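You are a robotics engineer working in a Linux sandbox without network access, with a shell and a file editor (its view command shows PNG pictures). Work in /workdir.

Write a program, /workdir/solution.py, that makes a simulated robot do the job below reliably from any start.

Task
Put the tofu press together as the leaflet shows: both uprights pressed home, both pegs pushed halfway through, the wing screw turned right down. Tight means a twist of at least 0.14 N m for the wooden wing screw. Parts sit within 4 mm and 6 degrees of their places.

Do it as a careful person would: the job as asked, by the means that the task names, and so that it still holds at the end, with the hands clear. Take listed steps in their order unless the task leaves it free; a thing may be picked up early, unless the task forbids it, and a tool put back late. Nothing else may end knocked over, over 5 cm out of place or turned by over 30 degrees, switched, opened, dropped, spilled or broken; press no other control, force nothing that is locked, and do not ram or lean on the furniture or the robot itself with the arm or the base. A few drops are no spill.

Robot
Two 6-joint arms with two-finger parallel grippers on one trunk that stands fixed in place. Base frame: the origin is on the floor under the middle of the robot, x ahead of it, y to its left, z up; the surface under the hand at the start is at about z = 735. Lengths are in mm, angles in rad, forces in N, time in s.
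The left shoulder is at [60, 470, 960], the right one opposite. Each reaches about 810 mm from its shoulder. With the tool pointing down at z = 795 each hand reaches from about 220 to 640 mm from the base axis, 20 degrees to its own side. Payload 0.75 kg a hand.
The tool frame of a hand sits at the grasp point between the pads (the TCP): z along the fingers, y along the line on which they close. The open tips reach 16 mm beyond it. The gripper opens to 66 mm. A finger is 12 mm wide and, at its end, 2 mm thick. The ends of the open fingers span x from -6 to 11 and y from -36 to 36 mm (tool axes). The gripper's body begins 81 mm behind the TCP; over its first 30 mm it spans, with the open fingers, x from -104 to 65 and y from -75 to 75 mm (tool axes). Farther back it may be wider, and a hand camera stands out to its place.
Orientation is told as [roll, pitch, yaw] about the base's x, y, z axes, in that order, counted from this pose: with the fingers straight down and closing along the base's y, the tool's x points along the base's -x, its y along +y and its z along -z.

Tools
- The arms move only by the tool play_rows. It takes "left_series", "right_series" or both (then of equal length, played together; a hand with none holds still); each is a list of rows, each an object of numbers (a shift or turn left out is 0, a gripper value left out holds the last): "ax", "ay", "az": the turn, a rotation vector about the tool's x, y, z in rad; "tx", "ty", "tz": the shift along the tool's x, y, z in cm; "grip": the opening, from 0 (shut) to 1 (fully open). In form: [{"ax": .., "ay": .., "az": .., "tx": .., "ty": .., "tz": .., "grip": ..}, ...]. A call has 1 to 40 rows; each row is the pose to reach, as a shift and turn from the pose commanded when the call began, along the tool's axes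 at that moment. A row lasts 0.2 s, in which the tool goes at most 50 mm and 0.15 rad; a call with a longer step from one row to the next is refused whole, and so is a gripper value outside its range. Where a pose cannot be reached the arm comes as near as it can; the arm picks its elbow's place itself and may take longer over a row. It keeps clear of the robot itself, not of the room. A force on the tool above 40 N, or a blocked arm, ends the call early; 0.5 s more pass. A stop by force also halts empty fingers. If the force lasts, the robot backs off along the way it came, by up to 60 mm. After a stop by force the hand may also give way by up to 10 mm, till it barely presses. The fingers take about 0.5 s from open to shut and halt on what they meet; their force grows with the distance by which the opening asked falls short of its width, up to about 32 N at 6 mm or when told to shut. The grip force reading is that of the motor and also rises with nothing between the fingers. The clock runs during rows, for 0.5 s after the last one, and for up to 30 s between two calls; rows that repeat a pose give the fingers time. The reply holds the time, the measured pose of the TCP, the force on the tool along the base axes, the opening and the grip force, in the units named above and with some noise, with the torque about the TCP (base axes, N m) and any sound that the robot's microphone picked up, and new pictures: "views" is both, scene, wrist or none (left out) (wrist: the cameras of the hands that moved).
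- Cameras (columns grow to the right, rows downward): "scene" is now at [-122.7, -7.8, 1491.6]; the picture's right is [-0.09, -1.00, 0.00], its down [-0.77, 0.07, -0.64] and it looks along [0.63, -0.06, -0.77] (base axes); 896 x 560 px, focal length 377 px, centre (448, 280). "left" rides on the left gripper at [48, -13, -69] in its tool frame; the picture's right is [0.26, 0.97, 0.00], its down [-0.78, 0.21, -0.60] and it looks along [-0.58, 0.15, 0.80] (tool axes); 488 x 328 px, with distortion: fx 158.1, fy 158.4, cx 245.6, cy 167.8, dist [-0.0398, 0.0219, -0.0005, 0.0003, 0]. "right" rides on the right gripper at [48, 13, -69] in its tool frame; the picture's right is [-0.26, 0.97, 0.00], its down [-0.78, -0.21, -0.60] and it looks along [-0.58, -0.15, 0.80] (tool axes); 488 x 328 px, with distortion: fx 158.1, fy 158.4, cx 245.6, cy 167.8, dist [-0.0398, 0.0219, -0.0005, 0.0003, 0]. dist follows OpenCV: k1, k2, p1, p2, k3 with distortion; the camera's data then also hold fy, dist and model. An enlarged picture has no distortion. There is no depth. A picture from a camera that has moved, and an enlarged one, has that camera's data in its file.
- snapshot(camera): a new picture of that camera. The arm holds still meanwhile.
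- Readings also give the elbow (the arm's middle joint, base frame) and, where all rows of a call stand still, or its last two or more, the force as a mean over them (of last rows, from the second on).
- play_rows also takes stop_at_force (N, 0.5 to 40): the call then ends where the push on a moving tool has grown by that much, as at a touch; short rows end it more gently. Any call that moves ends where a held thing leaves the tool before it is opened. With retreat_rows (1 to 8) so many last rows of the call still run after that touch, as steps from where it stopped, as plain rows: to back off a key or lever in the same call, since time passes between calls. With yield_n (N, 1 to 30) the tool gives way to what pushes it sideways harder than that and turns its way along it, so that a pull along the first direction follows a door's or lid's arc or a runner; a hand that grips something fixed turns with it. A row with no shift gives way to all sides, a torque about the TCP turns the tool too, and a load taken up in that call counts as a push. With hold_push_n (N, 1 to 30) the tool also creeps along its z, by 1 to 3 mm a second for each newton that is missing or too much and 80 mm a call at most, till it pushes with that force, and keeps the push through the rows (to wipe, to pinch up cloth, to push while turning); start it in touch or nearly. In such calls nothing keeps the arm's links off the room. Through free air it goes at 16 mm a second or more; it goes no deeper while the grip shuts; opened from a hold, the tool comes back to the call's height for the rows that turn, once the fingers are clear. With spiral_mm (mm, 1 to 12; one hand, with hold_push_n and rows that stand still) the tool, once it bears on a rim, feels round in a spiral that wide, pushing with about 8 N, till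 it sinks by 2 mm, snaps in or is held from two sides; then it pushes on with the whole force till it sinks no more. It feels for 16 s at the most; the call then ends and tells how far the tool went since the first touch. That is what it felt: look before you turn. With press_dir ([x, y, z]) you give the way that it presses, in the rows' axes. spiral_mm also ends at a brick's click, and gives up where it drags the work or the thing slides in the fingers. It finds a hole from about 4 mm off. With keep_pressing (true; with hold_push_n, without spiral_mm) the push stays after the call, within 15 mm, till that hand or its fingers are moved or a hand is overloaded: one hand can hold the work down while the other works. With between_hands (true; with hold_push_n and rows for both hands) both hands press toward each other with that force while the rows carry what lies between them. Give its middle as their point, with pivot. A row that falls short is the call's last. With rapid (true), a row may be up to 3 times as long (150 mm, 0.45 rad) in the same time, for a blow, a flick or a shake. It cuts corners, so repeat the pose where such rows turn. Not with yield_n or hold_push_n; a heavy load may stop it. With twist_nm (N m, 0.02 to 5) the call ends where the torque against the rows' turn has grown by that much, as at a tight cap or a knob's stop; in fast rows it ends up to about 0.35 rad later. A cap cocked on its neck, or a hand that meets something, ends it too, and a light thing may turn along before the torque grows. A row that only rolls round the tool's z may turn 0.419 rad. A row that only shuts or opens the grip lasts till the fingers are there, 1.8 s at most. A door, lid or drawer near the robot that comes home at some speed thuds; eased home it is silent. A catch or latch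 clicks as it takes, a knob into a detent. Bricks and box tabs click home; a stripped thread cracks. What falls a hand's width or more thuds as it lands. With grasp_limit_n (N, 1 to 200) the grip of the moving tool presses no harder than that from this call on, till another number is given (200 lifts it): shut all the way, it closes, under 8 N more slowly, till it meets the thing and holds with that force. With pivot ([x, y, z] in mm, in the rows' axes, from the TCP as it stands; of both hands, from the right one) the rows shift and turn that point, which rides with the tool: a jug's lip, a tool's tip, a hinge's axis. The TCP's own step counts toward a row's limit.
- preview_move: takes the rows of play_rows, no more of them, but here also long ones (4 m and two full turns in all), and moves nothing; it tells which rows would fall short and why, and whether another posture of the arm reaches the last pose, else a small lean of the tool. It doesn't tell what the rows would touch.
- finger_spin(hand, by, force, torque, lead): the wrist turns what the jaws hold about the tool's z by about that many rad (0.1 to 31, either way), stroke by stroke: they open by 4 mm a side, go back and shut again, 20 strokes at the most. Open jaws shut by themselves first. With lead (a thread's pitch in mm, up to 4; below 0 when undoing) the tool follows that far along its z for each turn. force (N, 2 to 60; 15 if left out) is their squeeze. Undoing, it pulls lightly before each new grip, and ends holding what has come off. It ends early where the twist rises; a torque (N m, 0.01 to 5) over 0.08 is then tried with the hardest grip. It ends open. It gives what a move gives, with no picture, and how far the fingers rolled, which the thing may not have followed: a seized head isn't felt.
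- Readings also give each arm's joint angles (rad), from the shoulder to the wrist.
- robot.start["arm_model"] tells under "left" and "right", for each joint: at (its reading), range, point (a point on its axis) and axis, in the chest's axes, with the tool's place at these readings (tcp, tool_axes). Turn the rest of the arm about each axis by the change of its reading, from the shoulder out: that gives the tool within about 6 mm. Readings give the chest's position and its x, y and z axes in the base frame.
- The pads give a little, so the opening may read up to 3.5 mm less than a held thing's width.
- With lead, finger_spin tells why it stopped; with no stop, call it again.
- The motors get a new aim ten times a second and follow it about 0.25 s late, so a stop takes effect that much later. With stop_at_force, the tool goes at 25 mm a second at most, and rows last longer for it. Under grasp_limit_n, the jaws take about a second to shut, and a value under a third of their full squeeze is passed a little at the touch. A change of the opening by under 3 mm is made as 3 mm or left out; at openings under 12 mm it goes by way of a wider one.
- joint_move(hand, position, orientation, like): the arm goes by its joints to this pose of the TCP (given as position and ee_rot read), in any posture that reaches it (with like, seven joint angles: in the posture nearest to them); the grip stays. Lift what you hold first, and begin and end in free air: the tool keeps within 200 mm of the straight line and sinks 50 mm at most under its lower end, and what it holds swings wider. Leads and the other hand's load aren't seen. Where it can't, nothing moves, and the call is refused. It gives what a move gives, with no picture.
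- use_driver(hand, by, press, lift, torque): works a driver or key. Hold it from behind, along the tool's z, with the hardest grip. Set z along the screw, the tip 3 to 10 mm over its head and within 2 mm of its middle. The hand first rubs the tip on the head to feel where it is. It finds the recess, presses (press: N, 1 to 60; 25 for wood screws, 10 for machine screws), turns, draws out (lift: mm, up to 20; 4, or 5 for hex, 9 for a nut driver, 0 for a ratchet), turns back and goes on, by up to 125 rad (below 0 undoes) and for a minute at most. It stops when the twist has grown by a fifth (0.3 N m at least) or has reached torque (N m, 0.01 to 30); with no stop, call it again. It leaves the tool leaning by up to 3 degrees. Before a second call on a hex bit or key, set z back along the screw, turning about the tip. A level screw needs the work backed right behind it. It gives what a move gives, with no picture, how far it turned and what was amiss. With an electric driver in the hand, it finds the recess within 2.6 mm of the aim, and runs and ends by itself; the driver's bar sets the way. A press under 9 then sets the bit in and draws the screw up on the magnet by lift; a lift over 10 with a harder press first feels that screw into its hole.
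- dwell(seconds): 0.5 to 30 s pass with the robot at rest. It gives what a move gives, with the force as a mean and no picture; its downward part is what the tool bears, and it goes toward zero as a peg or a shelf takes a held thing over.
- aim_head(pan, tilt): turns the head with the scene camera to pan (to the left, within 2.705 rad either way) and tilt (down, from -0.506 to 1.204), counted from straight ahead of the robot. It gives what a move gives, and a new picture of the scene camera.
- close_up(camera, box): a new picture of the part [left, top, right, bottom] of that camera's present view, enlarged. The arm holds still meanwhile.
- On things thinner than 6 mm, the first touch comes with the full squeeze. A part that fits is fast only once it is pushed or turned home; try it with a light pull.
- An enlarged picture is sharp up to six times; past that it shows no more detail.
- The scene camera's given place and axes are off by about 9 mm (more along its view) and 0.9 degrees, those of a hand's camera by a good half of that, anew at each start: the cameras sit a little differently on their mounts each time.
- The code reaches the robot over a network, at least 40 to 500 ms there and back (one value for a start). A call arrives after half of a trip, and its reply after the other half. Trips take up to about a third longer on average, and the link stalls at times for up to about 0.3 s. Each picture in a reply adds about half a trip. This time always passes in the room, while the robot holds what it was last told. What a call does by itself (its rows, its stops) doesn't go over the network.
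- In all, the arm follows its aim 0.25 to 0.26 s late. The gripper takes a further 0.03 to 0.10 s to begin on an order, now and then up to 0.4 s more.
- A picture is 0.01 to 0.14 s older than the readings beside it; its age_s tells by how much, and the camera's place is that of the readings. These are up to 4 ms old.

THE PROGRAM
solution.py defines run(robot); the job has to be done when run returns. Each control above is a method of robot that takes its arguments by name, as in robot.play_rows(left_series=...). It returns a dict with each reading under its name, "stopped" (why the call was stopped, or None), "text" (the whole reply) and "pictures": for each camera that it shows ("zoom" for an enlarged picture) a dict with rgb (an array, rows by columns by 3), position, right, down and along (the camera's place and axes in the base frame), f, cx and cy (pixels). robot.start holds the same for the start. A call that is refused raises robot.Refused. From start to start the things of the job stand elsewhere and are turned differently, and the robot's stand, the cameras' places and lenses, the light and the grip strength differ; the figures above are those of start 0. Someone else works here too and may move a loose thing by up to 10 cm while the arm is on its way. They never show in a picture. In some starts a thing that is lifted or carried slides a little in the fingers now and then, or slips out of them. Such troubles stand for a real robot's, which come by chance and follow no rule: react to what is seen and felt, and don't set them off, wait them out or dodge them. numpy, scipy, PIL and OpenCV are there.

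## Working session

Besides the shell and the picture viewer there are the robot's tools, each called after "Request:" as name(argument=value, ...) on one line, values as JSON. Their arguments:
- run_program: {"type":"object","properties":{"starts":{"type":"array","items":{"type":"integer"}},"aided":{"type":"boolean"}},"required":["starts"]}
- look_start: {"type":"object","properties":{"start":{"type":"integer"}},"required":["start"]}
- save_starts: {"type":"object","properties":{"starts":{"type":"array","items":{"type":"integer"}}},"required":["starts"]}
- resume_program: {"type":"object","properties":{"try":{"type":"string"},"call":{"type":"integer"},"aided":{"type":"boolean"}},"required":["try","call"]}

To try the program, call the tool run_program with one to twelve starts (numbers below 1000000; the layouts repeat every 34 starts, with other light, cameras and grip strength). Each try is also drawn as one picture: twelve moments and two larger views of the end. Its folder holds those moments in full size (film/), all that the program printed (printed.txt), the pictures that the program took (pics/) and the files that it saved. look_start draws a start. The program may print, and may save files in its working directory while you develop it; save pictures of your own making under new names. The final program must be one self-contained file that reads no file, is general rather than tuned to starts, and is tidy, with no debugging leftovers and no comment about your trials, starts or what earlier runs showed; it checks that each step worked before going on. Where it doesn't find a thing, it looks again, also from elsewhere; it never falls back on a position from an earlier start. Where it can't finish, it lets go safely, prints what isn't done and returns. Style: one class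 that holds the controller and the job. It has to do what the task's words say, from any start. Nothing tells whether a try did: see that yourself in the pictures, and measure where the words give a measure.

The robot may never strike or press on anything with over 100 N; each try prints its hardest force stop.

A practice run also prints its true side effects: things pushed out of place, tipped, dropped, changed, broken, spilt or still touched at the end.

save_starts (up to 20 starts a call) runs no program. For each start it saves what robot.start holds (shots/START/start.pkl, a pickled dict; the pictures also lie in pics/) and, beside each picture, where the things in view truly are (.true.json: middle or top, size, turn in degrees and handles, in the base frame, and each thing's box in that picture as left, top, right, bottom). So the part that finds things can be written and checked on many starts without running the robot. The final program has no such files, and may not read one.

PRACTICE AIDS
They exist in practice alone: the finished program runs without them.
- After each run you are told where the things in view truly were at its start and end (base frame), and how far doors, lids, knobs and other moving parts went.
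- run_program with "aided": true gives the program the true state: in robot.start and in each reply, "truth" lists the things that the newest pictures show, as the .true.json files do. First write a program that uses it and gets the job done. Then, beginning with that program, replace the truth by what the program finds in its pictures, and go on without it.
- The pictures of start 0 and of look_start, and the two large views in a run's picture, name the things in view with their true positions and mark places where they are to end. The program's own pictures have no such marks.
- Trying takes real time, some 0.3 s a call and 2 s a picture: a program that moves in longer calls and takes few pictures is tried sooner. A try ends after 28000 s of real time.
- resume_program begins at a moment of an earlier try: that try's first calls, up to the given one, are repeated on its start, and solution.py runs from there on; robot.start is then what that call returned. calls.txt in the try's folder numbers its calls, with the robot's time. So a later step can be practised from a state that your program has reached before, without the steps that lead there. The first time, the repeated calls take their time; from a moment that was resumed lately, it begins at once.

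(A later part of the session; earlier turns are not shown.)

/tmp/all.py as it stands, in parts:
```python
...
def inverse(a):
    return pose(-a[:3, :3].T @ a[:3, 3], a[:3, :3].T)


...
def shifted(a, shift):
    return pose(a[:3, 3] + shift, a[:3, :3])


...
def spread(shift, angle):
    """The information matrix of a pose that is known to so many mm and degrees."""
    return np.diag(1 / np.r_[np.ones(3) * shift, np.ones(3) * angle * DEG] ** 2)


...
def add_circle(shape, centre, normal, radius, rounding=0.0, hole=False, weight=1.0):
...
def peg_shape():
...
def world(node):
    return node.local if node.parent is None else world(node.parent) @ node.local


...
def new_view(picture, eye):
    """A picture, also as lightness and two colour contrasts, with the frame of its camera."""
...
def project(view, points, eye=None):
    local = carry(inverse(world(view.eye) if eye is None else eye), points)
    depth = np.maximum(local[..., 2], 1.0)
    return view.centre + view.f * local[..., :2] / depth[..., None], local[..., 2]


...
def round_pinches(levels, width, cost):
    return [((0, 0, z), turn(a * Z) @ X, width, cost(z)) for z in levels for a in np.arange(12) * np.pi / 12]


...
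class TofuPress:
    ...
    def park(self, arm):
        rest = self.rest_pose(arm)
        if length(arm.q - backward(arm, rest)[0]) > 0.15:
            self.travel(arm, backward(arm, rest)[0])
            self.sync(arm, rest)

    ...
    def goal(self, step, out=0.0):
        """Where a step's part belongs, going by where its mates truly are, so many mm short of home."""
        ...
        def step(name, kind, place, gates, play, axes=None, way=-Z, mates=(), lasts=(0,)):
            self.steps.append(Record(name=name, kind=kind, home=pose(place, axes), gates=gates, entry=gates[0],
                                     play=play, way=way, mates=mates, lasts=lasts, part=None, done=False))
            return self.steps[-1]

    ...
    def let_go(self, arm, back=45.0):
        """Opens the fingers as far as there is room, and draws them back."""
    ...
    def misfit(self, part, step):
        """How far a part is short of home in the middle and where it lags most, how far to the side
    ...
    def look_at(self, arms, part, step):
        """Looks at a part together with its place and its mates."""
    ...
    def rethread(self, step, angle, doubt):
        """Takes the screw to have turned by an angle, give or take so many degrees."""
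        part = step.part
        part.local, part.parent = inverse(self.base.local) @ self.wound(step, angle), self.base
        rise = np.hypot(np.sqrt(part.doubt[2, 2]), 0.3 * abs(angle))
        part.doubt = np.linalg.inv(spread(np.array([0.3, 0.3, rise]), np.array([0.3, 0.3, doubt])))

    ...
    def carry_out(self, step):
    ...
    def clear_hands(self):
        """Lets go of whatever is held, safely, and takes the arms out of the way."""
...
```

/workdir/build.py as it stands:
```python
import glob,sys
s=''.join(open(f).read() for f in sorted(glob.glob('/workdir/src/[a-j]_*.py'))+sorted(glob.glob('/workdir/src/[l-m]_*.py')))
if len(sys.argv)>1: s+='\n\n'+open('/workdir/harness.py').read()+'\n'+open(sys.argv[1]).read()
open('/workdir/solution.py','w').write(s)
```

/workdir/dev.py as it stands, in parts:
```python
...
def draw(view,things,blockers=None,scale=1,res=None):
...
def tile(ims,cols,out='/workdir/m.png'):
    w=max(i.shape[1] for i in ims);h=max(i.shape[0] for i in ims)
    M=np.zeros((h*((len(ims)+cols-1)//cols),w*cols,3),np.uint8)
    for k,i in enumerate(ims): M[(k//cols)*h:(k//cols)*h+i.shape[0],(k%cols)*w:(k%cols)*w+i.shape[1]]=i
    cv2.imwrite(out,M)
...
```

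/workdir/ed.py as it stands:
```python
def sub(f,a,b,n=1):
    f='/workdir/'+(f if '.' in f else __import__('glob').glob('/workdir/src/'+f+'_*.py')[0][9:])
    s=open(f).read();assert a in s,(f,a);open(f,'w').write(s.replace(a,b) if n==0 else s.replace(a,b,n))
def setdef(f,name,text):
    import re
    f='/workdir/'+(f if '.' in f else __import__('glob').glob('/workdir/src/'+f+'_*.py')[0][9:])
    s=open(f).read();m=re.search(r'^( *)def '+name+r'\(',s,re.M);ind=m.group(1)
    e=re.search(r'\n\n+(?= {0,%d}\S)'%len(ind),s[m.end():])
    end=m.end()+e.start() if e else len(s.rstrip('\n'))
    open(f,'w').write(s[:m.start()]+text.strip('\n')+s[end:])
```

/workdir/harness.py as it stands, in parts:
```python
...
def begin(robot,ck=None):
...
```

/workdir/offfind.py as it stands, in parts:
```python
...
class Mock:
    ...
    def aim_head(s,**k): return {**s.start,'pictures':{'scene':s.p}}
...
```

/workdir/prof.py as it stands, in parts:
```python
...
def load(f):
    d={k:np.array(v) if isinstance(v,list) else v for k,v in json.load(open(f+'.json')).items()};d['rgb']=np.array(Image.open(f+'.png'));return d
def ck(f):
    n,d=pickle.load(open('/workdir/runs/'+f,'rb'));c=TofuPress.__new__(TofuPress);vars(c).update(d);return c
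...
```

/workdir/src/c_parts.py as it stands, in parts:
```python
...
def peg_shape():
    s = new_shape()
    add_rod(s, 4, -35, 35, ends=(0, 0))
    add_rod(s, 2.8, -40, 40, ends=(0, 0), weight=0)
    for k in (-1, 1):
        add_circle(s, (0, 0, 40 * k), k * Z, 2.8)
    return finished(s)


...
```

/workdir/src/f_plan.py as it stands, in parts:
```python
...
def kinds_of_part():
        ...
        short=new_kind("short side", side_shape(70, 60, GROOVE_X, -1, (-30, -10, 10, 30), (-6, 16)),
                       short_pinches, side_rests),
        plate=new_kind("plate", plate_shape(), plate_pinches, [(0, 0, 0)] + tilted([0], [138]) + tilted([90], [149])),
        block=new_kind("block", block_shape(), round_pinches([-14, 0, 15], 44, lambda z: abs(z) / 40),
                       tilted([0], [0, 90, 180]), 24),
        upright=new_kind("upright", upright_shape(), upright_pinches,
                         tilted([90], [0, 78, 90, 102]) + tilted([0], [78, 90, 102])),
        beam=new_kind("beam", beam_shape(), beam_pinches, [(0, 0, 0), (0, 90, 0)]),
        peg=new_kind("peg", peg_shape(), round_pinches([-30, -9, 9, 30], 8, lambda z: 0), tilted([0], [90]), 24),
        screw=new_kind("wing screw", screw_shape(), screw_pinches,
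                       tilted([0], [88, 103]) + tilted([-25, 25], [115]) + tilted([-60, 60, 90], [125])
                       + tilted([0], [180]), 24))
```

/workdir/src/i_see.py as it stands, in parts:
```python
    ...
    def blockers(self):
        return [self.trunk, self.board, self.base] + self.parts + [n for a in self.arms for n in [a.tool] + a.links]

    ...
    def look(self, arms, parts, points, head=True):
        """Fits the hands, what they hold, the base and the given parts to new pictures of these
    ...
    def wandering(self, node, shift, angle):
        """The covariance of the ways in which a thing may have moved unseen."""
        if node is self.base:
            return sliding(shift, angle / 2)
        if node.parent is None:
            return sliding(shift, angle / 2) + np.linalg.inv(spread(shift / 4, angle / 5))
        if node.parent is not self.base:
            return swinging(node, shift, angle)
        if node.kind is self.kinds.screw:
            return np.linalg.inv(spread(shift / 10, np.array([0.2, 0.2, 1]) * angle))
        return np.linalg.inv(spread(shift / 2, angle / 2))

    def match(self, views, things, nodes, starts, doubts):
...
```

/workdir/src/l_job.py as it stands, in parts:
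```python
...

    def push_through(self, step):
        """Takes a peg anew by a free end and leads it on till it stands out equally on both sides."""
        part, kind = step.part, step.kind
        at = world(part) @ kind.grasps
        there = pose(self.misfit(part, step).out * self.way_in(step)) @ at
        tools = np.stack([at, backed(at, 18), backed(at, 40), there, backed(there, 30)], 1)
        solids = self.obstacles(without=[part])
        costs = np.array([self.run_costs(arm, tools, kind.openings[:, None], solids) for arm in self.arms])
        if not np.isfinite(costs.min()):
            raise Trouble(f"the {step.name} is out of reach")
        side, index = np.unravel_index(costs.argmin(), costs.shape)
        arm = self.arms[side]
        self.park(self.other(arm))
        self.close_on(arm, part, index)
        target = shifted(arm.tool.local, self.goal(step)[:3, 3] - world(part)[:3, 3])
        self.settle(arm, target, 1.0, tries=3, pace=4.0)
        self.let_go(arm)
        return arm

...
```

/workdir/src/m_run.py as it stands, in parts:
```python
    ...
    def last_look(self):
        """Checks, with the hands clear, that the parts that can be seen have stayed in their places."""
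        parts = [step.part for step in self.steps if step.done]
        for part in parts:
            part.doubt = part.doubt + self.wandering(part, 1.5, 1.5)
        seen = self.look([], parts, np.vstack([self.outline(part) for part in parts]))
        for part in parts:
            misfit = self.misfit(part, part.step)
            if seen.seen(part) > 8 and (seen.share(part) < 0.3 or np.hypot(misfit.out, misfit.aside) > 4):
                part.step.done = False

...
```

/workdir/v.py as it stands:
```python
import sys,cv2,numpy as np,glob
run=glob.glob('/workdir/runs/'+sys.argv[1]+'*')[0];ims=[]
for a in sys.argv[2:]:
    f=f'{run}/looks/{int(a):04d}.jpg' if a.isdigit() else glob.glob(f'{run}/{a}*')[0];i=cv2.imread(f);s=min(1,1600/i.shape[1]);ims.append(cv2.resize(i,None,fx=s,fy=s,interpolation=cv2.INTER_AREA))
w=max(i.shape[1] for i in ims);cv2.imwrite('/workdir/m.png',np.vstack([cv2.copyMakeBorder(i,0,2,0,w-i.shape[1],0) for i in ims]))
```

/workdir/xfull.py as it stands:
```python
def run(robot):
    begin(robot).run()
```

```bash
cd /workdir; cat > x1.py <<'EOF'
def run(robot):
    c=begin(robot,'021_start18/ck_883.pkl');st=c.steps[11];st.part.doubt=np.linalg.inv(spread(.5,2));c.rethread(st,0,2);c.let_go(c.arms[1],32);c.run()
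    r=c.robot.aim_head(pan=0,tilt=.85);print(r['truth'] if 'truth' in r else r.keys())
EOF
python3 build.py x1.py
```

```text
(no output)
```

Request:
resume_program(try="021_start18", call=883, aided=true)

```text
start 18: the program crashed; ended at 1808 s after 3 calls; force stops 0; side effects: none; picture: runs/026_start18/film.png
truly, at the start (base frame, mm): long mould side middle [575.0, 270.0, 780.0], turned -90.0 degrees; short mould side middle [460.0, 270.0, 777.0], turned -90.0 degrees; locking peg middle [335.0, -230.0, 761.0], turned -90.0 degrees; long mould side middle [520.0, 270.0, 780.0], turned -90.0 degrees; short mould side middle [405.0, 270.0, 777.0], turned -90.0 degrees; locking peg middle [335.0, -285.0, 761.0], turned -90.0 degrees; pressing plate middle [455.0, -275.0, 766.0], turned -90.0 degrees; pressure block middle [393.0, -377.0, 775.0], turned 17.0 degrees; press beam middle [568.0, -335.0, 759.0], turned -90.0 degrees; press upright middle [359.0, 400.0, 760.0], turned 174.0 degrees; press upright middle [274.0, 309.0, 760.0], turned 170.0 degrees; wooden wing screw middle [485.0, -479.0, 762.0], turned -24.0 degrees; tofu press board middle [440.0, -30.0, 753.0], turned -90.0 degrees; tofu press base middle [490.0, -30.0, 759.0], turned -90.0 degrees; tofu press leaflet middle [749.0, -16.0, 868.0], turned -92.0 degrees
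truly, at the end (base frame, mm): long mould side middle [442.0, -30.0, 798.0], turned -90.0 degrees; short mould side middle [491.0, 35.0, 801.0], turned 1.0 degrees; locking peg middle [491.0, 78.0, 876.0], turned 90.0 degrees; long mould side middle [542.0, -29.0, 798.0], turned -90.0 degrees; short mould side middle [492.0, -94.0, 801.0], turned -179.0 degrees; locking peg middle [484.0, -138.0, 876.0], turned -86.0 degrees; pressing plate middle [491.0, -30.0, 790.0], turned -89.0 degrees; pressure block middle [491.0, -30.0, 809.0], turned 112.0 degrees; press beam middle [492.0, -30.0, 859.0], turned -90.0 degrees; press upright middle [491.0, 79.0, 824.0], turned 90.0 degrees; press upright middle [493.0, -137.0, 824.0], turned 90.0 degrees; wooden wing screw middle [492.0, -30.0, 874.0], turned 169.0 degrees; tofu press base middle [492.0, -29.0, 759.0], turned -90.0 degrees; tofu press board middle [440.0, -30.0, 753.0], turned -90.0 degrees; tofu press leaflet middle [749.0, -16.0, 868.0], turned -92.0 degrees; five-dot tile middle [289.0, 660.0, 740.0], turned 0.0 degrees
## wing screw
 END far long side: out -0.7 lag -0.6 aside 0.5 askew 0.2
 END near long side: out -1.0 lag -0.8 aside 0.7 askew 0.1
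 END left short side: out -0.2 lag -0.0 aside 0.8 askew 0.6
 END right short side: out -0.8 lag -0.4 aside 0.3 askew 0.7
 END plate: out -0.5 lag 0.1 aside 1.0 askew 0.6
 END block: out 0.2 lag 0.7 aside 1.9 askew 1.1
 END left upright: out -0.6 lag -0.5 aside 0.8 askew 0.6
 END right upright: out -0.5 lag -0.5 aside 0.5 askew 0.7
 END beam: out -0.4 lag -0.1 aside 0.7 askew 0.5
 END left peg: out -1.1 lag -1.1 aside 1.1 askew 0.4
 END right peg: out 0.0 lag 0.2 aside 1.6 askew 1.8
 END wing screw: out 0.7 lag 0.7 aside 0.5 askew 0.1
base [489.9 -34.6 771.1] 0.0 t=1807.8 calls 886 real=19
Traceback (most recent call last):
  File "solution.py", line 2315, in run
    c=begin(robot,'021_start18/ck_883.pkl');st=c.steps[11];st.part.doubt=np.linalg.inv(spread(.5,2));c.rethread(st,0,2);c.let_go(c.arms[1],32);c.run()
                                                                                                                                               ~~~~~^^
  File "solution.py", line 2286, in run
    try: super().run()
         ~~~~~~~~~~~^^
  File "solution.py", line 2186, in run
    self.carry_out(step)
    ~~~~~~~~~~~~~~^^^^^^
  File "solution.py", line 2281, in carry_out
    super().carry_out(step);s.rep(step,'DONE');s.save()
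    ~~~~~~~~~~~~~~~~~^^^^^^
  File "solution.py", line 2149, in carry_out
    self.complete(step)
    ~~~~~~~~~~~~~^^^^^^
  File "solution.py", line 2128, in complete
    self.look_at(arms, part, step)
    ~~~~~~~~~~~~^^^^^^^^^^^^^^^^^^
  File "solution.py", line 1814, in look_at
    seen = self.look(arms, [part] + [mate.part for mate, _ in step.mates], points)
  File "solution.py", line 2218, in look
    r=super().look(arms,parts,points,**k)
  File "solution.py", line 1420, in look
    poor += [self.base] * (head and result.seen(self.base) > 20 and result.share(self.base) < limit - 0.15)
            ~~~~~~~~~~~~^~~~~~~~~~~~~~~~~~~~~~~~~~~~~~~~~~~~~~~~~~~~~~~~~~~~~~~~~~~~~~~~~~~~~~~~~~~~~~~~~~~
TypeError: can't multiply sequence by non-int of type 'numpy.bool'
```

```bash
cd /workdir; PYTHONPATH=. python3 -c "
from ed import *
sub('i','''            poor += [self.base] * (head and result.seen(self.base) > 20 and result.share(self.base) < limit - 0.15)
''','''            if head and result.seen(self.base) > 20 and result.share(self.base) < limit - 0.15:
                poor.append(self.base)
''')"; cut -c1-200 runs/018_start18/printed.txt | head -30; tail -25 runs/017_start18/printed.txt | cut -c1-200; ls runs/018_start18/looks runs/018_start18/pics | head -40; cat prof.py
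```

```text
  look 621 base 0.99 0.0mm/0.0 | tool 0.4mm/0.1 | peg 0.1mm/0.2 0.83 | upright 0.1mm/0.0 0.89 (2.7s)
  look 627 base 0.00 0.1mm/0.0 | tool 0.2mm/0.0 | peg 0.5mm/0.1 0.47 | upright 0.0mm/0.0 0.94 (3.8s)
  look 631 base 0.00 0.0mm/0.0 | tool 0.1mm/0.0 | peg 1.2mm/0.1 0.42 | upright 0.0mm/0.0 0.93 (3.8s)
  right peg: out 0.0 lag 0.2 aside 1.6 askew 1.8 at [ 490.3  -144.38  874.66]
== checkpoint 632 peg t=1181.2 real=76
## wing screw
  plan wing screw right cost 2.6 direct True w28.0 pad [0.  0.  4.3] tilt 40 (0.6s)
  look 637 base 0.50 0.0mm/0.0 | tool 1.2mm/0.1 | wing screw 2.1mm/1.1 0.64 (4.7s)
  look 641 base 0.76 0.0mm/0.0 | tool 0.4mm/0.1 | wing screw 0.2mm/0.2 0.62 (3.6s)
  look 649 base 0.12 0.0mm/0.0 | tool 0.3mm/0.1 | wing screw 1.1mm/3.8 0.83 (3.9s)
== checkpoint 649 fetched t=1216.9 real=170
  look 653 base 0.94 0.1mm/0.0 | tool 0.7mm/0.3 | beam 0.4mm/0.1 0.96 | wing screw 0.5mm/1.6 0.86 (3.5s)
  look 657 base 0.96 0.0mm/0.0 | tool 0.2mm/0.1 | beam 0.2mm/0.0 0.99 | wing screw 0.1mm/0.4 0.87 (3.1s)
  feed 667 36.5/1.1 33.4/1.2 29.1/1.1 24.2/1.1 F [-2.4 -3.2  3.5]
  look 669 base 0.96 0.1mm/0.0 | tool 0.2mm/0.1 | beam 0.2mm/0.1 0.97 | wing screw 0.2mm/0.6 0.85 (2.9s)
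  feed 674 24.2/1.2 20.0/0.4 19.9/0.7 19.9/0.9 19.8/0.9 20.0/1.0 F [-5.  -3.6  6.4]
  look 676 base 0.94 0.4mm/0.0 | tool 0.1mm/0.1 | beam 0.8mm/0.1 0.96 | wing screw 0.1mm/0.5 0.85 (3.8s)
  wing screw: out 20.0 lag 20.1 aside 0.2 askew 0.8 at [491.02 -34.9  892.2 ]
== checkpoint 676 put t=1265.2 real=305
  look 556 base 0.00 0.2mm/0.0 | tool 0.2mm/0.0 | upright 0.0mm/0.0 0.00 | peg 0.3mm/0.2 0.95 (3.5s)
  left peg: out -1.3 lag -1.3 aside 0.8 askew 0.5 at [490.39  71.94 875.35]
== checkpoint 556 put t=1053.2 real=810
  look 562 base 0.00 0.2mm/0.0 | tool 0.6mm/0.1 | peg 0.3mm/0.5 0.85 | upright 0.3mm/0.4 0.87 (2.5s)
  left peg: out -1.1 lag -1.1 aside 1.1 askew 0.4 at [490.25  71.94 875.44]
== checkpoint 562 left peg t=1061.2 real=831
## right peg
  plan peg right cost 9.9 direct True w8.0 pad [ 0.  0. -9.] tilt 0 (2.9s)
  look 568 base 0.99 0.1mm/0.0 | tool 0.4mm/0.0 | peg 0.3mm/0.3 0.85 (2.5s)
  look 571 base 0.99 0.1mm/0.0 | tool 0.3mm/0.0 | peg 0.2mm/0.1 0.86 (2.3s)
  look 577 base 1.00 0.0mm/0.0 | tool 0.2mm/0.1 | peg 0.4mm/0.7 0.90 (3.6s)
== checkpoint 577 fetched t=1092.1 real=888
  look 580 base 0.84 0.0mm/0.0 | tool 0.7mm/0.1 | upright 0.0mm/0.0 1.00 | peg 0.6mm/0.3 0.87 (4.0s)
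  look 584 base 0.87 0.0mm/0.0 | tool 0.1mm/0.1 | upright 0.0mm/0.0 0.99 | peg 0.1mm/0.3 0.82 (3.9s)
  feed 592 56.0/0.2 51.8/1.3 51.5/2.2 50.8/2.8 50.9/2.6 50.7/3.3 50.3/4.0 49.8/4.2 F [-10.9  -5.8   2.6]
  look 594 base 0.90 1.0mm/0.3 | tool 0.3mm/0.0 | upright 0.0mm/0.1 0.94 | peg 0.4mm/0.6 0.85 (4.2s)
  feed 604 55.2/0.1 51.5/0.7 48.8/0.6 46.7/0.7 44.0/0.3 F [-11.   -6.7  -1.4]
  look 606 base 0.98 0.2mm/0.1 | tool 0.3mm/0.1 | upright 0.0mm/0.1 0.99 | peg 0.1mm/0.3 0.86 (4.2s)
  feed 609 44.1/0.6 35.6/0.5 27.9/0.3 23.3/1.0 F [-10.7  -6.5  -1.4]
  look 611 base 0.98 0.1mm/0.0 | tool 0.4mm/0.0 | upright 0.1mm/0.1 0.98 | peg 0.2mm/0.3 0.85 (4.2s)
  right peg: out 23.2 lag 23.2 aside 1.0 askew 0.4 at [ 466.69 -144.2   876.03]
== checkpoint 611 put t=1142.8 real=1051
  look 617 base 0.99 0.3mm/0.0 | tool 0.3mm/0.1 | peg 1.5mm/1.0 0.81 | upright 0.1mm/0.2 0.88 (2.7s)
  right peg: out 23.4 lag 23.5 aside 1.5 askew 1.4 at [ 466.76 -144.13  874.58]
== checkpoint 617 right peg t=1151.6 real=1069
runs/018_start18/looks:
0621.jpg
0627.jpg
0631.jpg
0637.jpg
0641.jpg
0649.jpg
0653.jpg
0657.jpg
0669.jpg
0676.jpg

runs/018_start18/pics:
677_zoom.json
677_zoom.png
681_zoom.json
681_zoom.png
682_zoom.json
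682_zoom.png
687_zoom.json
687_zoom.png
688_zoom.json
688_zoom.png
691_zoom.json
691_zoom.png
692_zoom.json
692_zoom.png
697_zoom.json
697_zoom.png
698_zoom.json
698_zoom.png
701_zoom.json
701_zoom.png
702_zoom.json
702_zoom.png
709_zoom.json
709_zoom.png
710_zoom.json
710_zoom.png
714_zoom.json
exec(open('/workdir/dev.py').read())
from PIL import Image
def load(f):
    d={k:np.array(v) if isinstance(v,list) else v for k,v in json.load(open(f+'.json')).items()};d['rgb']=np.array(Image.open(f+'.png'));return d
def ck(f):
    n,d=pickle.load(open('/workdir/runs/'+f,'rb'));c=TofuPress.__new__(TofuPress);vars(c).update(d);return c
if __name__=='__main__':
    c=ck('024_start18/ck_906.pkl');fs=sorted(glob.glob('runs/024_start18/pics/*zoom.png'));print([f[-12:-9] for f in fs])
    import cProfile,pstats
    q=[load(f[:-4]) for f in fs[8:10]];arm=c.arms[1];st=c.steps[11]
    arm.tool.local=camera_pose(q[0])@inverse(arm.eye.local);arm.q=backward(arm,arm.tool.local)[0];c.pose_arm(arm);arm.held=None
    c.picture=lambda eye,*a,**k:new_view(q[eye is c.head],eye)
    p=cProfile.Profile();p.enable();r=c.look([arm],[st.part],None);p.disable();print(r.share(c.base),r.share(st.part),sum(len(g.pixels) for g in r.groups),len(r.groups))
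    pstats.Stats(p).sort_stats('cumtime').print_stats(22)
```

```bash
cd /workdir; python3 v.py 018 621 631 
```

```text
(no output)
```

View /workdir/m.png

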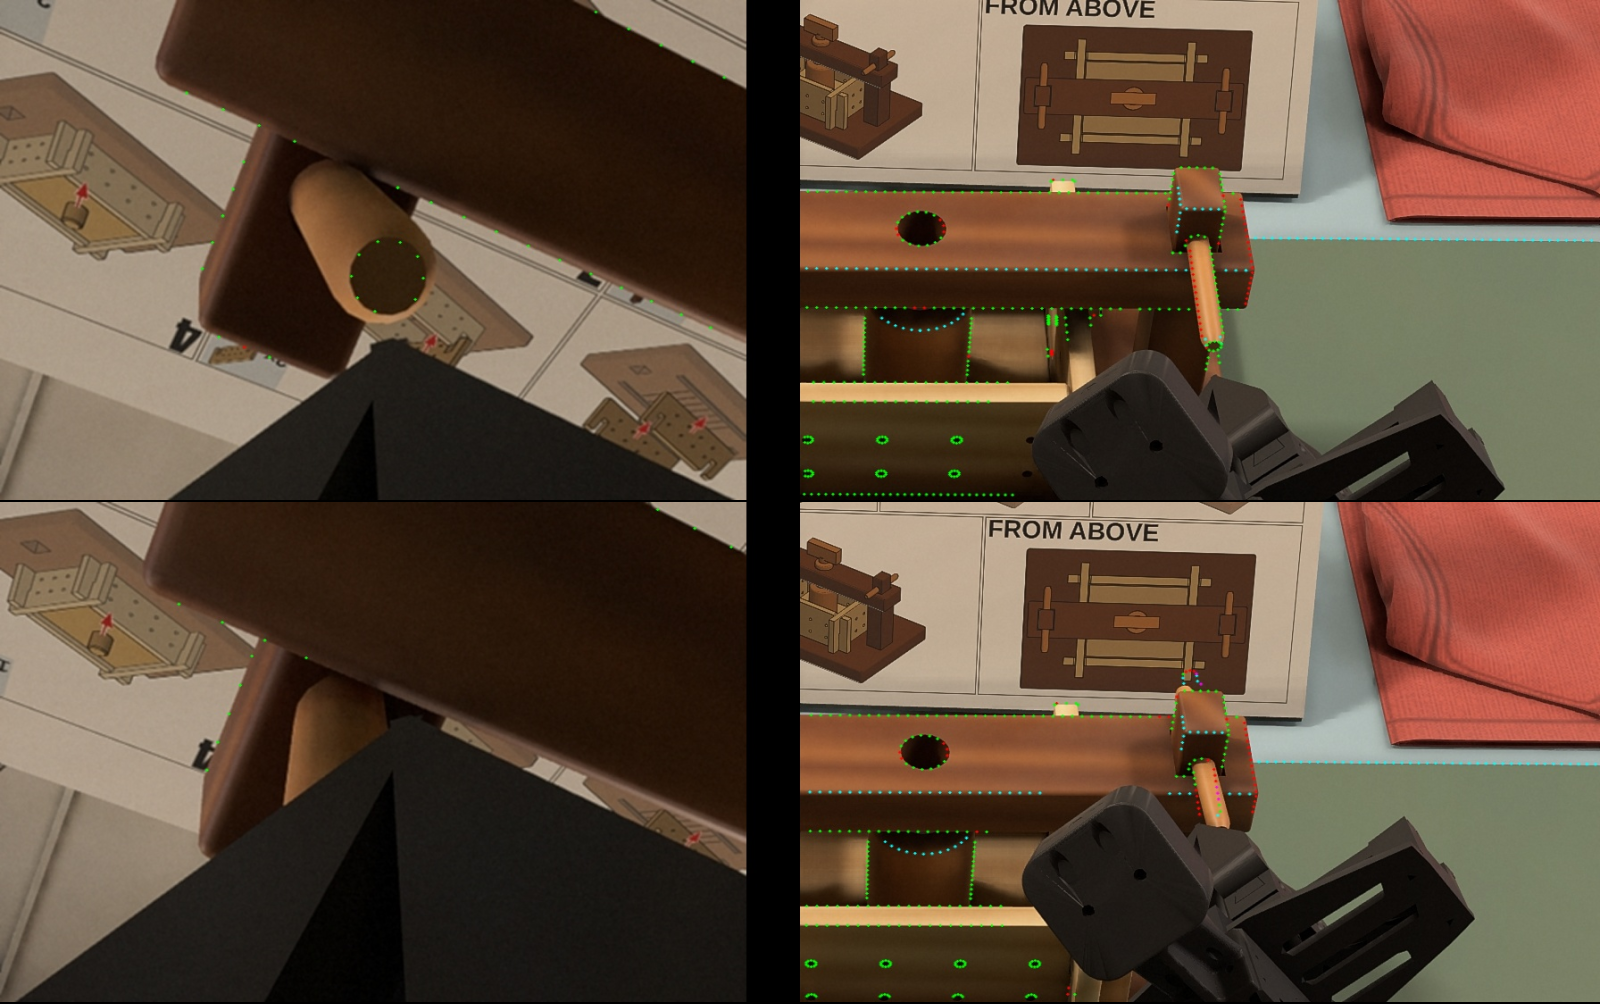

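```bash
cd /workdir; cat > /tmp/e4.py <<'EOF'
from ed import *
sub('c','add_circle(s, (0, 0, 40 * k), k * Z, 2.8)','add_circle(s, (0, 0, 40 * k), k * Z, 2.8, weight=2)')
sub('i','''        return np.linalg.inv(spread(shift / 2, angle / 2))
''','''        if node.kind is self.kinds.peg:
            return np.linalg.inv(spread(np.array([shift, 0.5, 0.5]), 1.0))
        return np.linalg.inv(spread(shift / 2, angle / 2))
''')
sub('m','''            self.look_at(arms, part, step)
            misfit''','''            if kind is kinds.peg and arms:
                self.park(arms.pop())
                part.doubt = part.doubt + self.wandering(part, 5, 1)
            self.look_at(arms, part, step)
            misfit''')
EOF
PYTHONPATH=. python3 /tmp/e4.py; cat > x1.py <<'EOF'
def run(robot):
    c=begin(robot,'021_start18/ck_883.pkl');st=c.steps[11];st.part.doubt=np.linalg.inv(spread(.5,2));c.rethread(st,0,2);c.let_go(c.arms[1],32);c.run()
    r=c.robot.aim_head(pan=0,tilt=.85);print([t for t in r['truth'] if 'screw' in t['name'] or 'upright' in t['name']] if 'truth' in r else r.keys())
    st=c.steps[10];st.done=False;st.part.doubt=c.wandering(st.part,5,1);c.carry_out(st);c.clear_hands()
EOF
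python3 build.py x1.py
```

```text
(no output)
```

Request:
resume_program(try="021_start18", call=883, aided=true)

```text
start 18: the program ran to its end; ended at 1928 s after 83 calls; force stops 0; side effects: none; picture: runs/027_start18/film.png
truly, at the start (base frame, mm): long mould side middle [575.0, 270.0, 780.0], turned -90.0 degrees; short mould side middle [460.0, 270.0, 777.0], turned -90.0 degrees; locking peg middle [335.0, -230.0, 761.0], turned -90.0 degrees; long mould side middle [520.0, 270.0, 780.0], turned -90.0 degrees; short mould side middle [405.0, 270.0, 777.0], turned -90.0 degrees; locking peg middle [335.0, -285.0, 761.0], turned -90.0 degrees; pressing plate middle [455.0, -275.0, 766.0], turned -90.0 degrees; pressure block middle [393.0, -377.0, 775.0], turned 17.0 degrees; press beam middle [568.0, -335.0, 759.0], turned -90.0 degrees; press upright middle [359.0, 400.0, 760.0], turned 174.0 degrees; press upright middle [274.0, 309.0, 760.0], turned 170.0 degrees; wooden wing screw middle [485.0, -479.0, 762.0], turned -24.0 degrees; tofu press board middle [440.0, -30.0, 753.0], turned -90.0 degrees; tofu press base middle [490.0, -30.0, 759.0], turned -90.0 degrees; tofu press leaflet middle [749.0, -16.0, 868.0], turned -92.0 degrees
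truly, at the end (base frame, mm): long mould side middle [436.0, -24.0, 798.0], turned -93.0 degrees; short mould side middle [490.0, 38.0, 801.0], turned -3.0 degrees; locking peg middle [492.0, 81.0, 876.0], turned 88.0 degrees; long mould side middle [536.0, -29.0, 798.0], turned -94.0 degrees; short mould side middle [482.0, -92.0, 801.0], turned 177.0 degrees; locking peg middle [477.0, -134.0, 876.0], turned -93.0 degrees; pressing plate middle [486.0, -27.0, 790.0], turned -94.0 degrees; pressure block middle [485.0, -27.0, 809.0], turned 108.0 degrees; press beam middle [487.0, -26.0, 859.0], turned -94.0 degrees; press upright middle [494.0, 81.0, 824.0], turned 86.0 degrees; press upright middle [480.0, -134.0, 824.0], turned 86.0 degrees; wooden wing screw middle [487.0, -26.0, 873.0], turned 101.0 degrees; five-dot tile middle [289.0, 660.0, 740.0], turned 0.0 degrees; one-bamboo tile middle [319.0, 660.0, 740.0], turned 0.0 degrees; six-dot tile middle [258.0, 660.0, 740.0], turned -1.0 degrees; four-dot tile middle [350.0, 660.0, 740.0], turned -1.0 degrees
.94 | upright 0.3/0.1 0.93 | beam 1.0/0.4 0.98 | peg 1.7/1.2 0.92 | peg 5.0/2.2 0.78 | wing screw 0.3/1.0 0.78
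Not done: right peg
 END far long side: out -0.7 lag -0.6 aside 0.5 askew 0.2
 END near long side: out -0.7 lag -0.5 aside 0.8 askew 0.2
 END left short side: out -0.4 lag 0.3 aside 0.5 askew 0.6
 END right short side: out -0.7 lag -0.5 aside 0.1 askew 0.7
 END plate: out -0.5 lag 0.2 aside 0.8 askew 0.6
 END block: out 0.2 lag 0.6 aside 1.8 askew 1.1
 END left upright: out -0.5 lag -0.4 aside 1.0 askew 0.6
 END right upright: out -0.6 lag -0.6 aside 0.4 askew 0.8
 END beam: out -0.1 lag 0.5 aside 0.8 askew 0.4
 END left peg: out 0.6 lag 0.6 aside 0.2 askew 1.0
 END right peg: out 5.0 lag 5.4 aside 1.4 askew 3.7
 END wing screw: out 0.2 lag 0.2 aside 0.5 askew 0.2
base [485.2 -31.6 771.1] -3.6 t=1863.8 calls 931 real=190
[{'name': 'press upright', 'centre': [494.0, 81.0, 824.0], 'size': [26.0, 32.0, 142.0], 'yaw': 86.0, 'tilt': 0, 'foot_top_z': [753.0, 895.0]}, {'name': 'press upright', 'centre': [480.0, -134.0, 824.0], 'size': [26.0, 32.0, 142.0], 'yaw': 86.0, 'tilt': 0, 'foot_top_z': [753.0, 895.0]}, {'name': 'wooden wing screw', 'centre': [487.0, -26.0, 873.0], 'size': [54.0, 28.0, 71.0], 'yaw': 101.0, 'tilt': 0, 'foot_top_z': [838.0, 909.0]}]
## right peg
  look 933 all 0.92 base 0.97 0.0/0.0 | peg 0.4/0.4 0.83 | upright 0.0/0.0 0.92
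 PUSH right peg: out 5.4 lag 5.8 aside 1.5 askew 3.9
right peg: the right peg is out of reach
== ck 933 trouble t=1866.0 real=197
  best_match 935 base 0.92
  best_match 936 peg 0.82
  look 937 all 0.91 base 0.97 0.2/0.3 | peg 0.3/0.0 0.81 | upright 0.0/0.0 0.91
 PUSH right peg: out 5.6 lag 6.0 aside 1.5 askew 3.6
  look 941 all 0.86 base 0.76 0.0/0.0 | tool 0.4/0.3 | peg 0.0/0.0 0.44
right peg: the peg is not where it was
== ck 941 trouble t=1878.0 real=223
  best_match 945 base 0.92
  best_match 946 peg 0.84
  look 947 all 0.92 base 0.97 0.2/0.3 | peg 0.3/0.0 0.83 | upright 0.0/0.0 0.93
 PUSH right peg: out 5.8 lag 6.1 aside 1.5 askew 3.5
  look 950 all 0.89 base 0.96 0.0/0.0 | tool 0.6/0.3 | peg 0.0/0.0 0.52
  look 953 all 0.89 base 0.93 0.0/0.0 | tool 0.4/0.1 | peg 0.1/0.0 0.53
  settle 957 x4 False tol 1.0 miss 1.2
  grasp 958 right w8.0 gap 7.0 F29.7 tilt 20
  settle 961 x3 False tol 1.0 miss 2.2
 held right peg: out 0.9 lag 1.2 aside 2.0 askew 3.4
  look 966 all 0.93 base 0.97 0.1/0.0 | peg 0.5/2.9 0.91 | upright 0.0/0.0 0.95
 DONE right peg: out 1.2 lag 1.3 aside 2.2 askew 0.6
== ck 966  t=1927.5 real=319
```

```bash
cd /workdir; cat > /tmp/e5.py <<'EOF'
from ed import *
sub('c','round_pinches([-30, -9, 9, 30], 8, lambda z: 0)','round_pinches([-34, -30, -9, 9, 30, 34], 8, lambda z: 0.6 * (abs(z) > 32))')
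sub('i','''np.linalg.inv(spread(np.array([shift, 0.5, 0.5]), 1.0))''','''np.linalg.inv(spread(np.array([shift, 0.4, 0.15]), np.array([0.3, 0.2, 1.0])))''')
sub('m','''            if kind is kinds.peg and arms:
                self.park(arms.pop())
                part.doubt = part.doubt + self.wandering(part, 5, 1)
''','''            if kind is kinds.peg:
                self.bed_in(step)
                if arms:
                    self.park(arms.pop())
''')
sub('l','''    def push_through(self''','''    def bed_in(self, step):
        """Takes a peg to lie on the floor of its hole, so that pictures need only tell how far in it is."""
        part = step.part
        part.local = inverse(self.base.local) @ shifted(self.goal(step, self.misfit(part, step).out), -0.6 * Z)
        part.doubt = self.wandering(part, 5, 1)

    def push_through(self''')
sub('m','''            part.doubt = part.doubt + self.wandering(part, 1.5, 1.5)
''','''            part.doubt = part.doubt + self.wandering(part, 1.0, 1.0)
''')
EOF
PYTHONPATH=. python3 /tmp/e5.py; grep -v "look" runs/027_start18/printed.txt | head -24 | cut -c1-150
cat > /tmp/t1.py <<'EOF'
exec(open('/workdir/prof.py').read().split('if __name__')[0])
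fs=sorted(glob.glob('runs/027_start18/pics/*zoom.png'));ps=[load(f[:-4]) for f in fs]
heads=[p for p in ps if p['rgb'].shape[1]==896]
for name,p in (('027_start18/ck_933.pkl',None),('027_start18/ck_966.pkl',heads[-1])):
    c=ck(name);st=c.steps[10];st.part.shape=peg_shape()
    cands=[p] if p is not None else [h for h in heads if h['f']>2000][-6:-3]
    for h in cands:
        c.picture=lambda eye,*a,**k:new_view(h,eye);c.bed_in(st);r=c.look([],[st.part,st.mates[0][0].part],None);print(name,h['f'],c.misfit(st.part,st),r.share(st.part))
EOF
python3 /tmp/t1.py
```

```text
## wing screw
== ck 886 wind t=1807.0 real=17
  settle 892 x3 True tol 1.3 miss 0.7
  grasp 893 right w54.0 gap 52.9 F29.8 tilt 40
  stroke 894 9 halted False out 0.8 head 72 base -0.0 Tz 0.17 gap 52.9
  stroke 897 9 halted False out 0.7 head 64 base 0.0 Tz 0.12 gap 52.9
  stroke 900 9 halted False out 0.6 head 55 base 0.1 Tz 0.08 gap 52.9
  stroke 903 9 halted False out 0.4 head 47 base 0.1 Tz 0.04 gap 52.9
  stroke 906 9 halted False out 0.4 head 38 base 0.1 Tz 0.16 gap 52.9
  stroke 909 9 halted False out 0.4 head 30 base 0.1 Tz 0.28 gap 52.9
  stroke 912 9 halted False out 0.3 head 22 base 0.1 Tz 0.35 gap 52.9
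  stroke 915 9 halted False out 0.3 head 13 base 0.1 Tz 0.82 gap 52.9
  stroke 918 9 halted False out 0.3 head 8 base -0.1 Tz 1.02 gap 53.7
  stroke 921 9 halted False out 0.2 head 1 base -1.2 Tz 1.09 gap 54.4
 DONE wing screw: out 0.3 lag 0.3 aside 0.1 askew 0.1
== ck 927  t=1852.5 real=171
Not done: right peg
 END far long side: out -0.7 lag -0.6 aside 0.5 askew 0.2
 END near long side: out -0.7 lag -0.5 aside 0.8 askew 0.2
 END left short side: out -0.4 lag 0.3 aside 0.5 askew 0.6
 END right short side: out -0.7 lag -0.5 aside 0.1 askew 0.7
 END plate: out -0.5 lag 0.2 aside 0.8 askew 0.6
 END block: out 0.2 lag 0.6 aside 1.8 askew 1.1
 END left upright: out -0.5 lag -0.4 aside 1.0 askew 0.6Traceback (most recent call last):
  File "/tmp/e5.py", line 2, in <module>
    sub('c','round_pinches([-30, -9, 9, 30], 8, lambda z: 0)','round_pinches([-34, -30, -9, 9, 30, 34], 8, lambda z: 0.6 * (abs(z) > 32))')
    ~~~^^^^^^^^^^^^^^^^^^^^^^^^^^^^^^^^^^^^^^^^^^^^^^^^^^^^^^^^^^^^^^^^^^^^^^^^^^^^^^^^^^^^^^^^^^^^^^^^^^^^^^^^^^^^^^^^^^^^^^^^^^^^^^^^^^^^
  File "/workdir/ed.py", line 3, in sub
    s=open(f).read();assert a in s,(f,a);open(f,'w').write(s.replace(a,b) if n==0 else s.replace(a,b,n))
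                            ^^^^^^
AssertionError: ('/workdir/src/c_parts.py', 'round_pinches([-30, -9, 9, 30], 8, lambda z: 0)')
Traceback (most recent call last):
  File "/tmp/t1.py", line 8, in <module>
    c.picture=lambda eye,*a,**k:new_view(h,eye);c.bed_in(st);r=c.look([],[st.part,st.mates[0][0].part],None);print(name,h['f'],c.misfit(st.part,st),r.share(st.part))
                                                ^^^^^^^^
AttributeError: 'TofuPress' object has no attribute 'bed_in'
```

```bash
cd /workdir; grep -n "peg" src/c_parts.py src/f_plan.py; sed -i "s/^sub('c','round_p/sub('f','round_p/" /tmp/e5.py; PYTHONPATH=. python3 /tmp/e5.py; python3 /tmp/t1.py
```

```text
src/c_parts.py:103:def peg_shape():
src/f_plan.py:108:        peg=new_kind("peg", peg_shape(), round_pinches([-30, -9, 9, 30], 8, lambda z: 0), tilted([0], [90]), 24),
027_start18/ck_933.pkl 2340.3 namespace(out=np.float64(-4.142866600202688), lag=np.float64(-4.128174114207344), askew=0.004908324714818681, aside=0.6890045418695089) 0.45298706394137006
027_start18/ck_933.pkl 2359.6 namespace(out=np.float64(7.588788679557795), lag=np.float64(7.693703591224562), askew=0.027037521298028357, aside=0.8226453911547531) 0.657062693478377
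027_start18/ck_933.pkl 2385.3 namespace(out=np.float64(8.080290525140324), lag=np.float64(8.232962807588926), askew=0.03601982896133199, aside=0.8161484798632318) 0.7243282137737144
027_start18/ck_966.pkl 2431.1 namespace(out=np.float64(7.585796278964618), lag=np.float64(7.592253191223379), askew=0.0022359279335945905, aside=0.6167400619612466) 0.16105799008072366
```

```bash
cd /workdir; cat > /tmp/t1.py <<'EOF'
exec(open('/workdir/prof.py').read().split('if __name__')[0])
fs=sorted(glob.glob('runs/027_start18/pics/*zoom.png'),key=lambda f:int(f.split('/')[-1].split('_')[0]));ps=[load(f[:-4]) for f in fs]
heads=[p for p in ps if p['rgb'].shape[1]==896];print([round(h['f']) for h in heads]);ims=[]
for name,h in (('027_start18/ck_933.pkl',[h for h in heads if h['f']>2000][-7]),('027_start18/ck_966.pkl',heads[-1])):
    c=ck(name);st=c.steps[10];st.part.shape=peg_shape()
    c.picture=lambda eye,*a,**k:new_view(h,eye);c.bed_in(st);r=c.look([],[st.part,st.mates[0][0].part],None);print(name,h['f'],c.misfit(st.part,st),r.share(st.part))
    im=draw(r.views[0],[st.part,st.mates[0][0].part,c.steps[8].part],c.blockers(),3);p=project(r.views[0],world(st.part)[:3,3])[0]*3;x,y=map(int,p);ims.append(im[y-330:y+380,x-300:x+300])
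tile(ims,2)
EOF
python3 /tmp/t1.py
```

```text
[2460, 2460, 2294, 2298, 2310, 2324, 2340, 2360, 2385, 2414, 2432, 2431, 2460, 2458, 2460, 1107, 1105, 2458, 2458, 2459, 1107, 1105, 2459, 2458, 2460, 2460, 2458]
027_start18/ck_933.pkl 2458.1 namespace(out=np.float64(7.151002355584079), lag=np.float64(7.301815545798122), askew=0.0356909643860029, aside=0.7855659434048876) 0.8555804830091099
027_start18/ck_966.pkl 2458.1 namespace(out=np.float64(2.853845067445847), lag=np.float64(2.855992598388054), askew=0.0007721281004067361, aside=0.636166454030002) 0.8922674062362662
```

View /workdir/m.png

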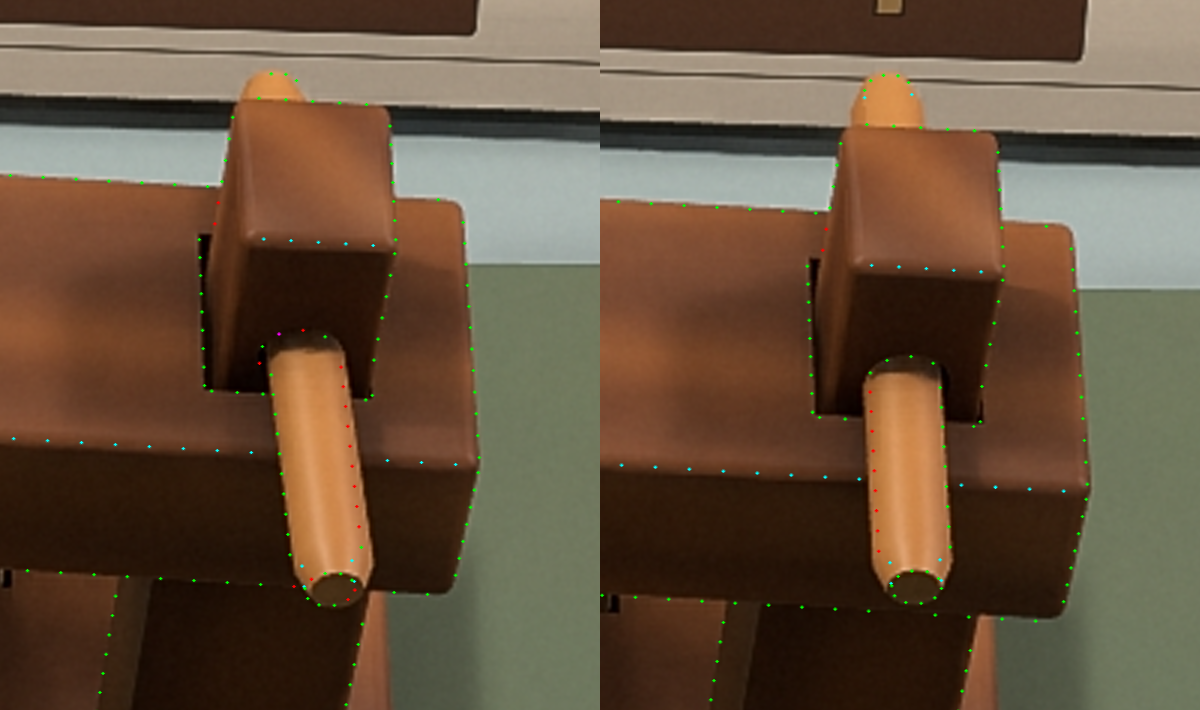

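```bash
cd /workdir; PYTHONPATH=. python3 -c "
from ed import *
sub('i','np.array([shift, 0.4, 0.15]), np.array([0.3, 0.2, 1.0])','np.array([shift, 0.6, 0.15]), np.array([0.3, 0.2, 2.0])')"; python3 build.py xfull.py
```

```text
(no output)
```

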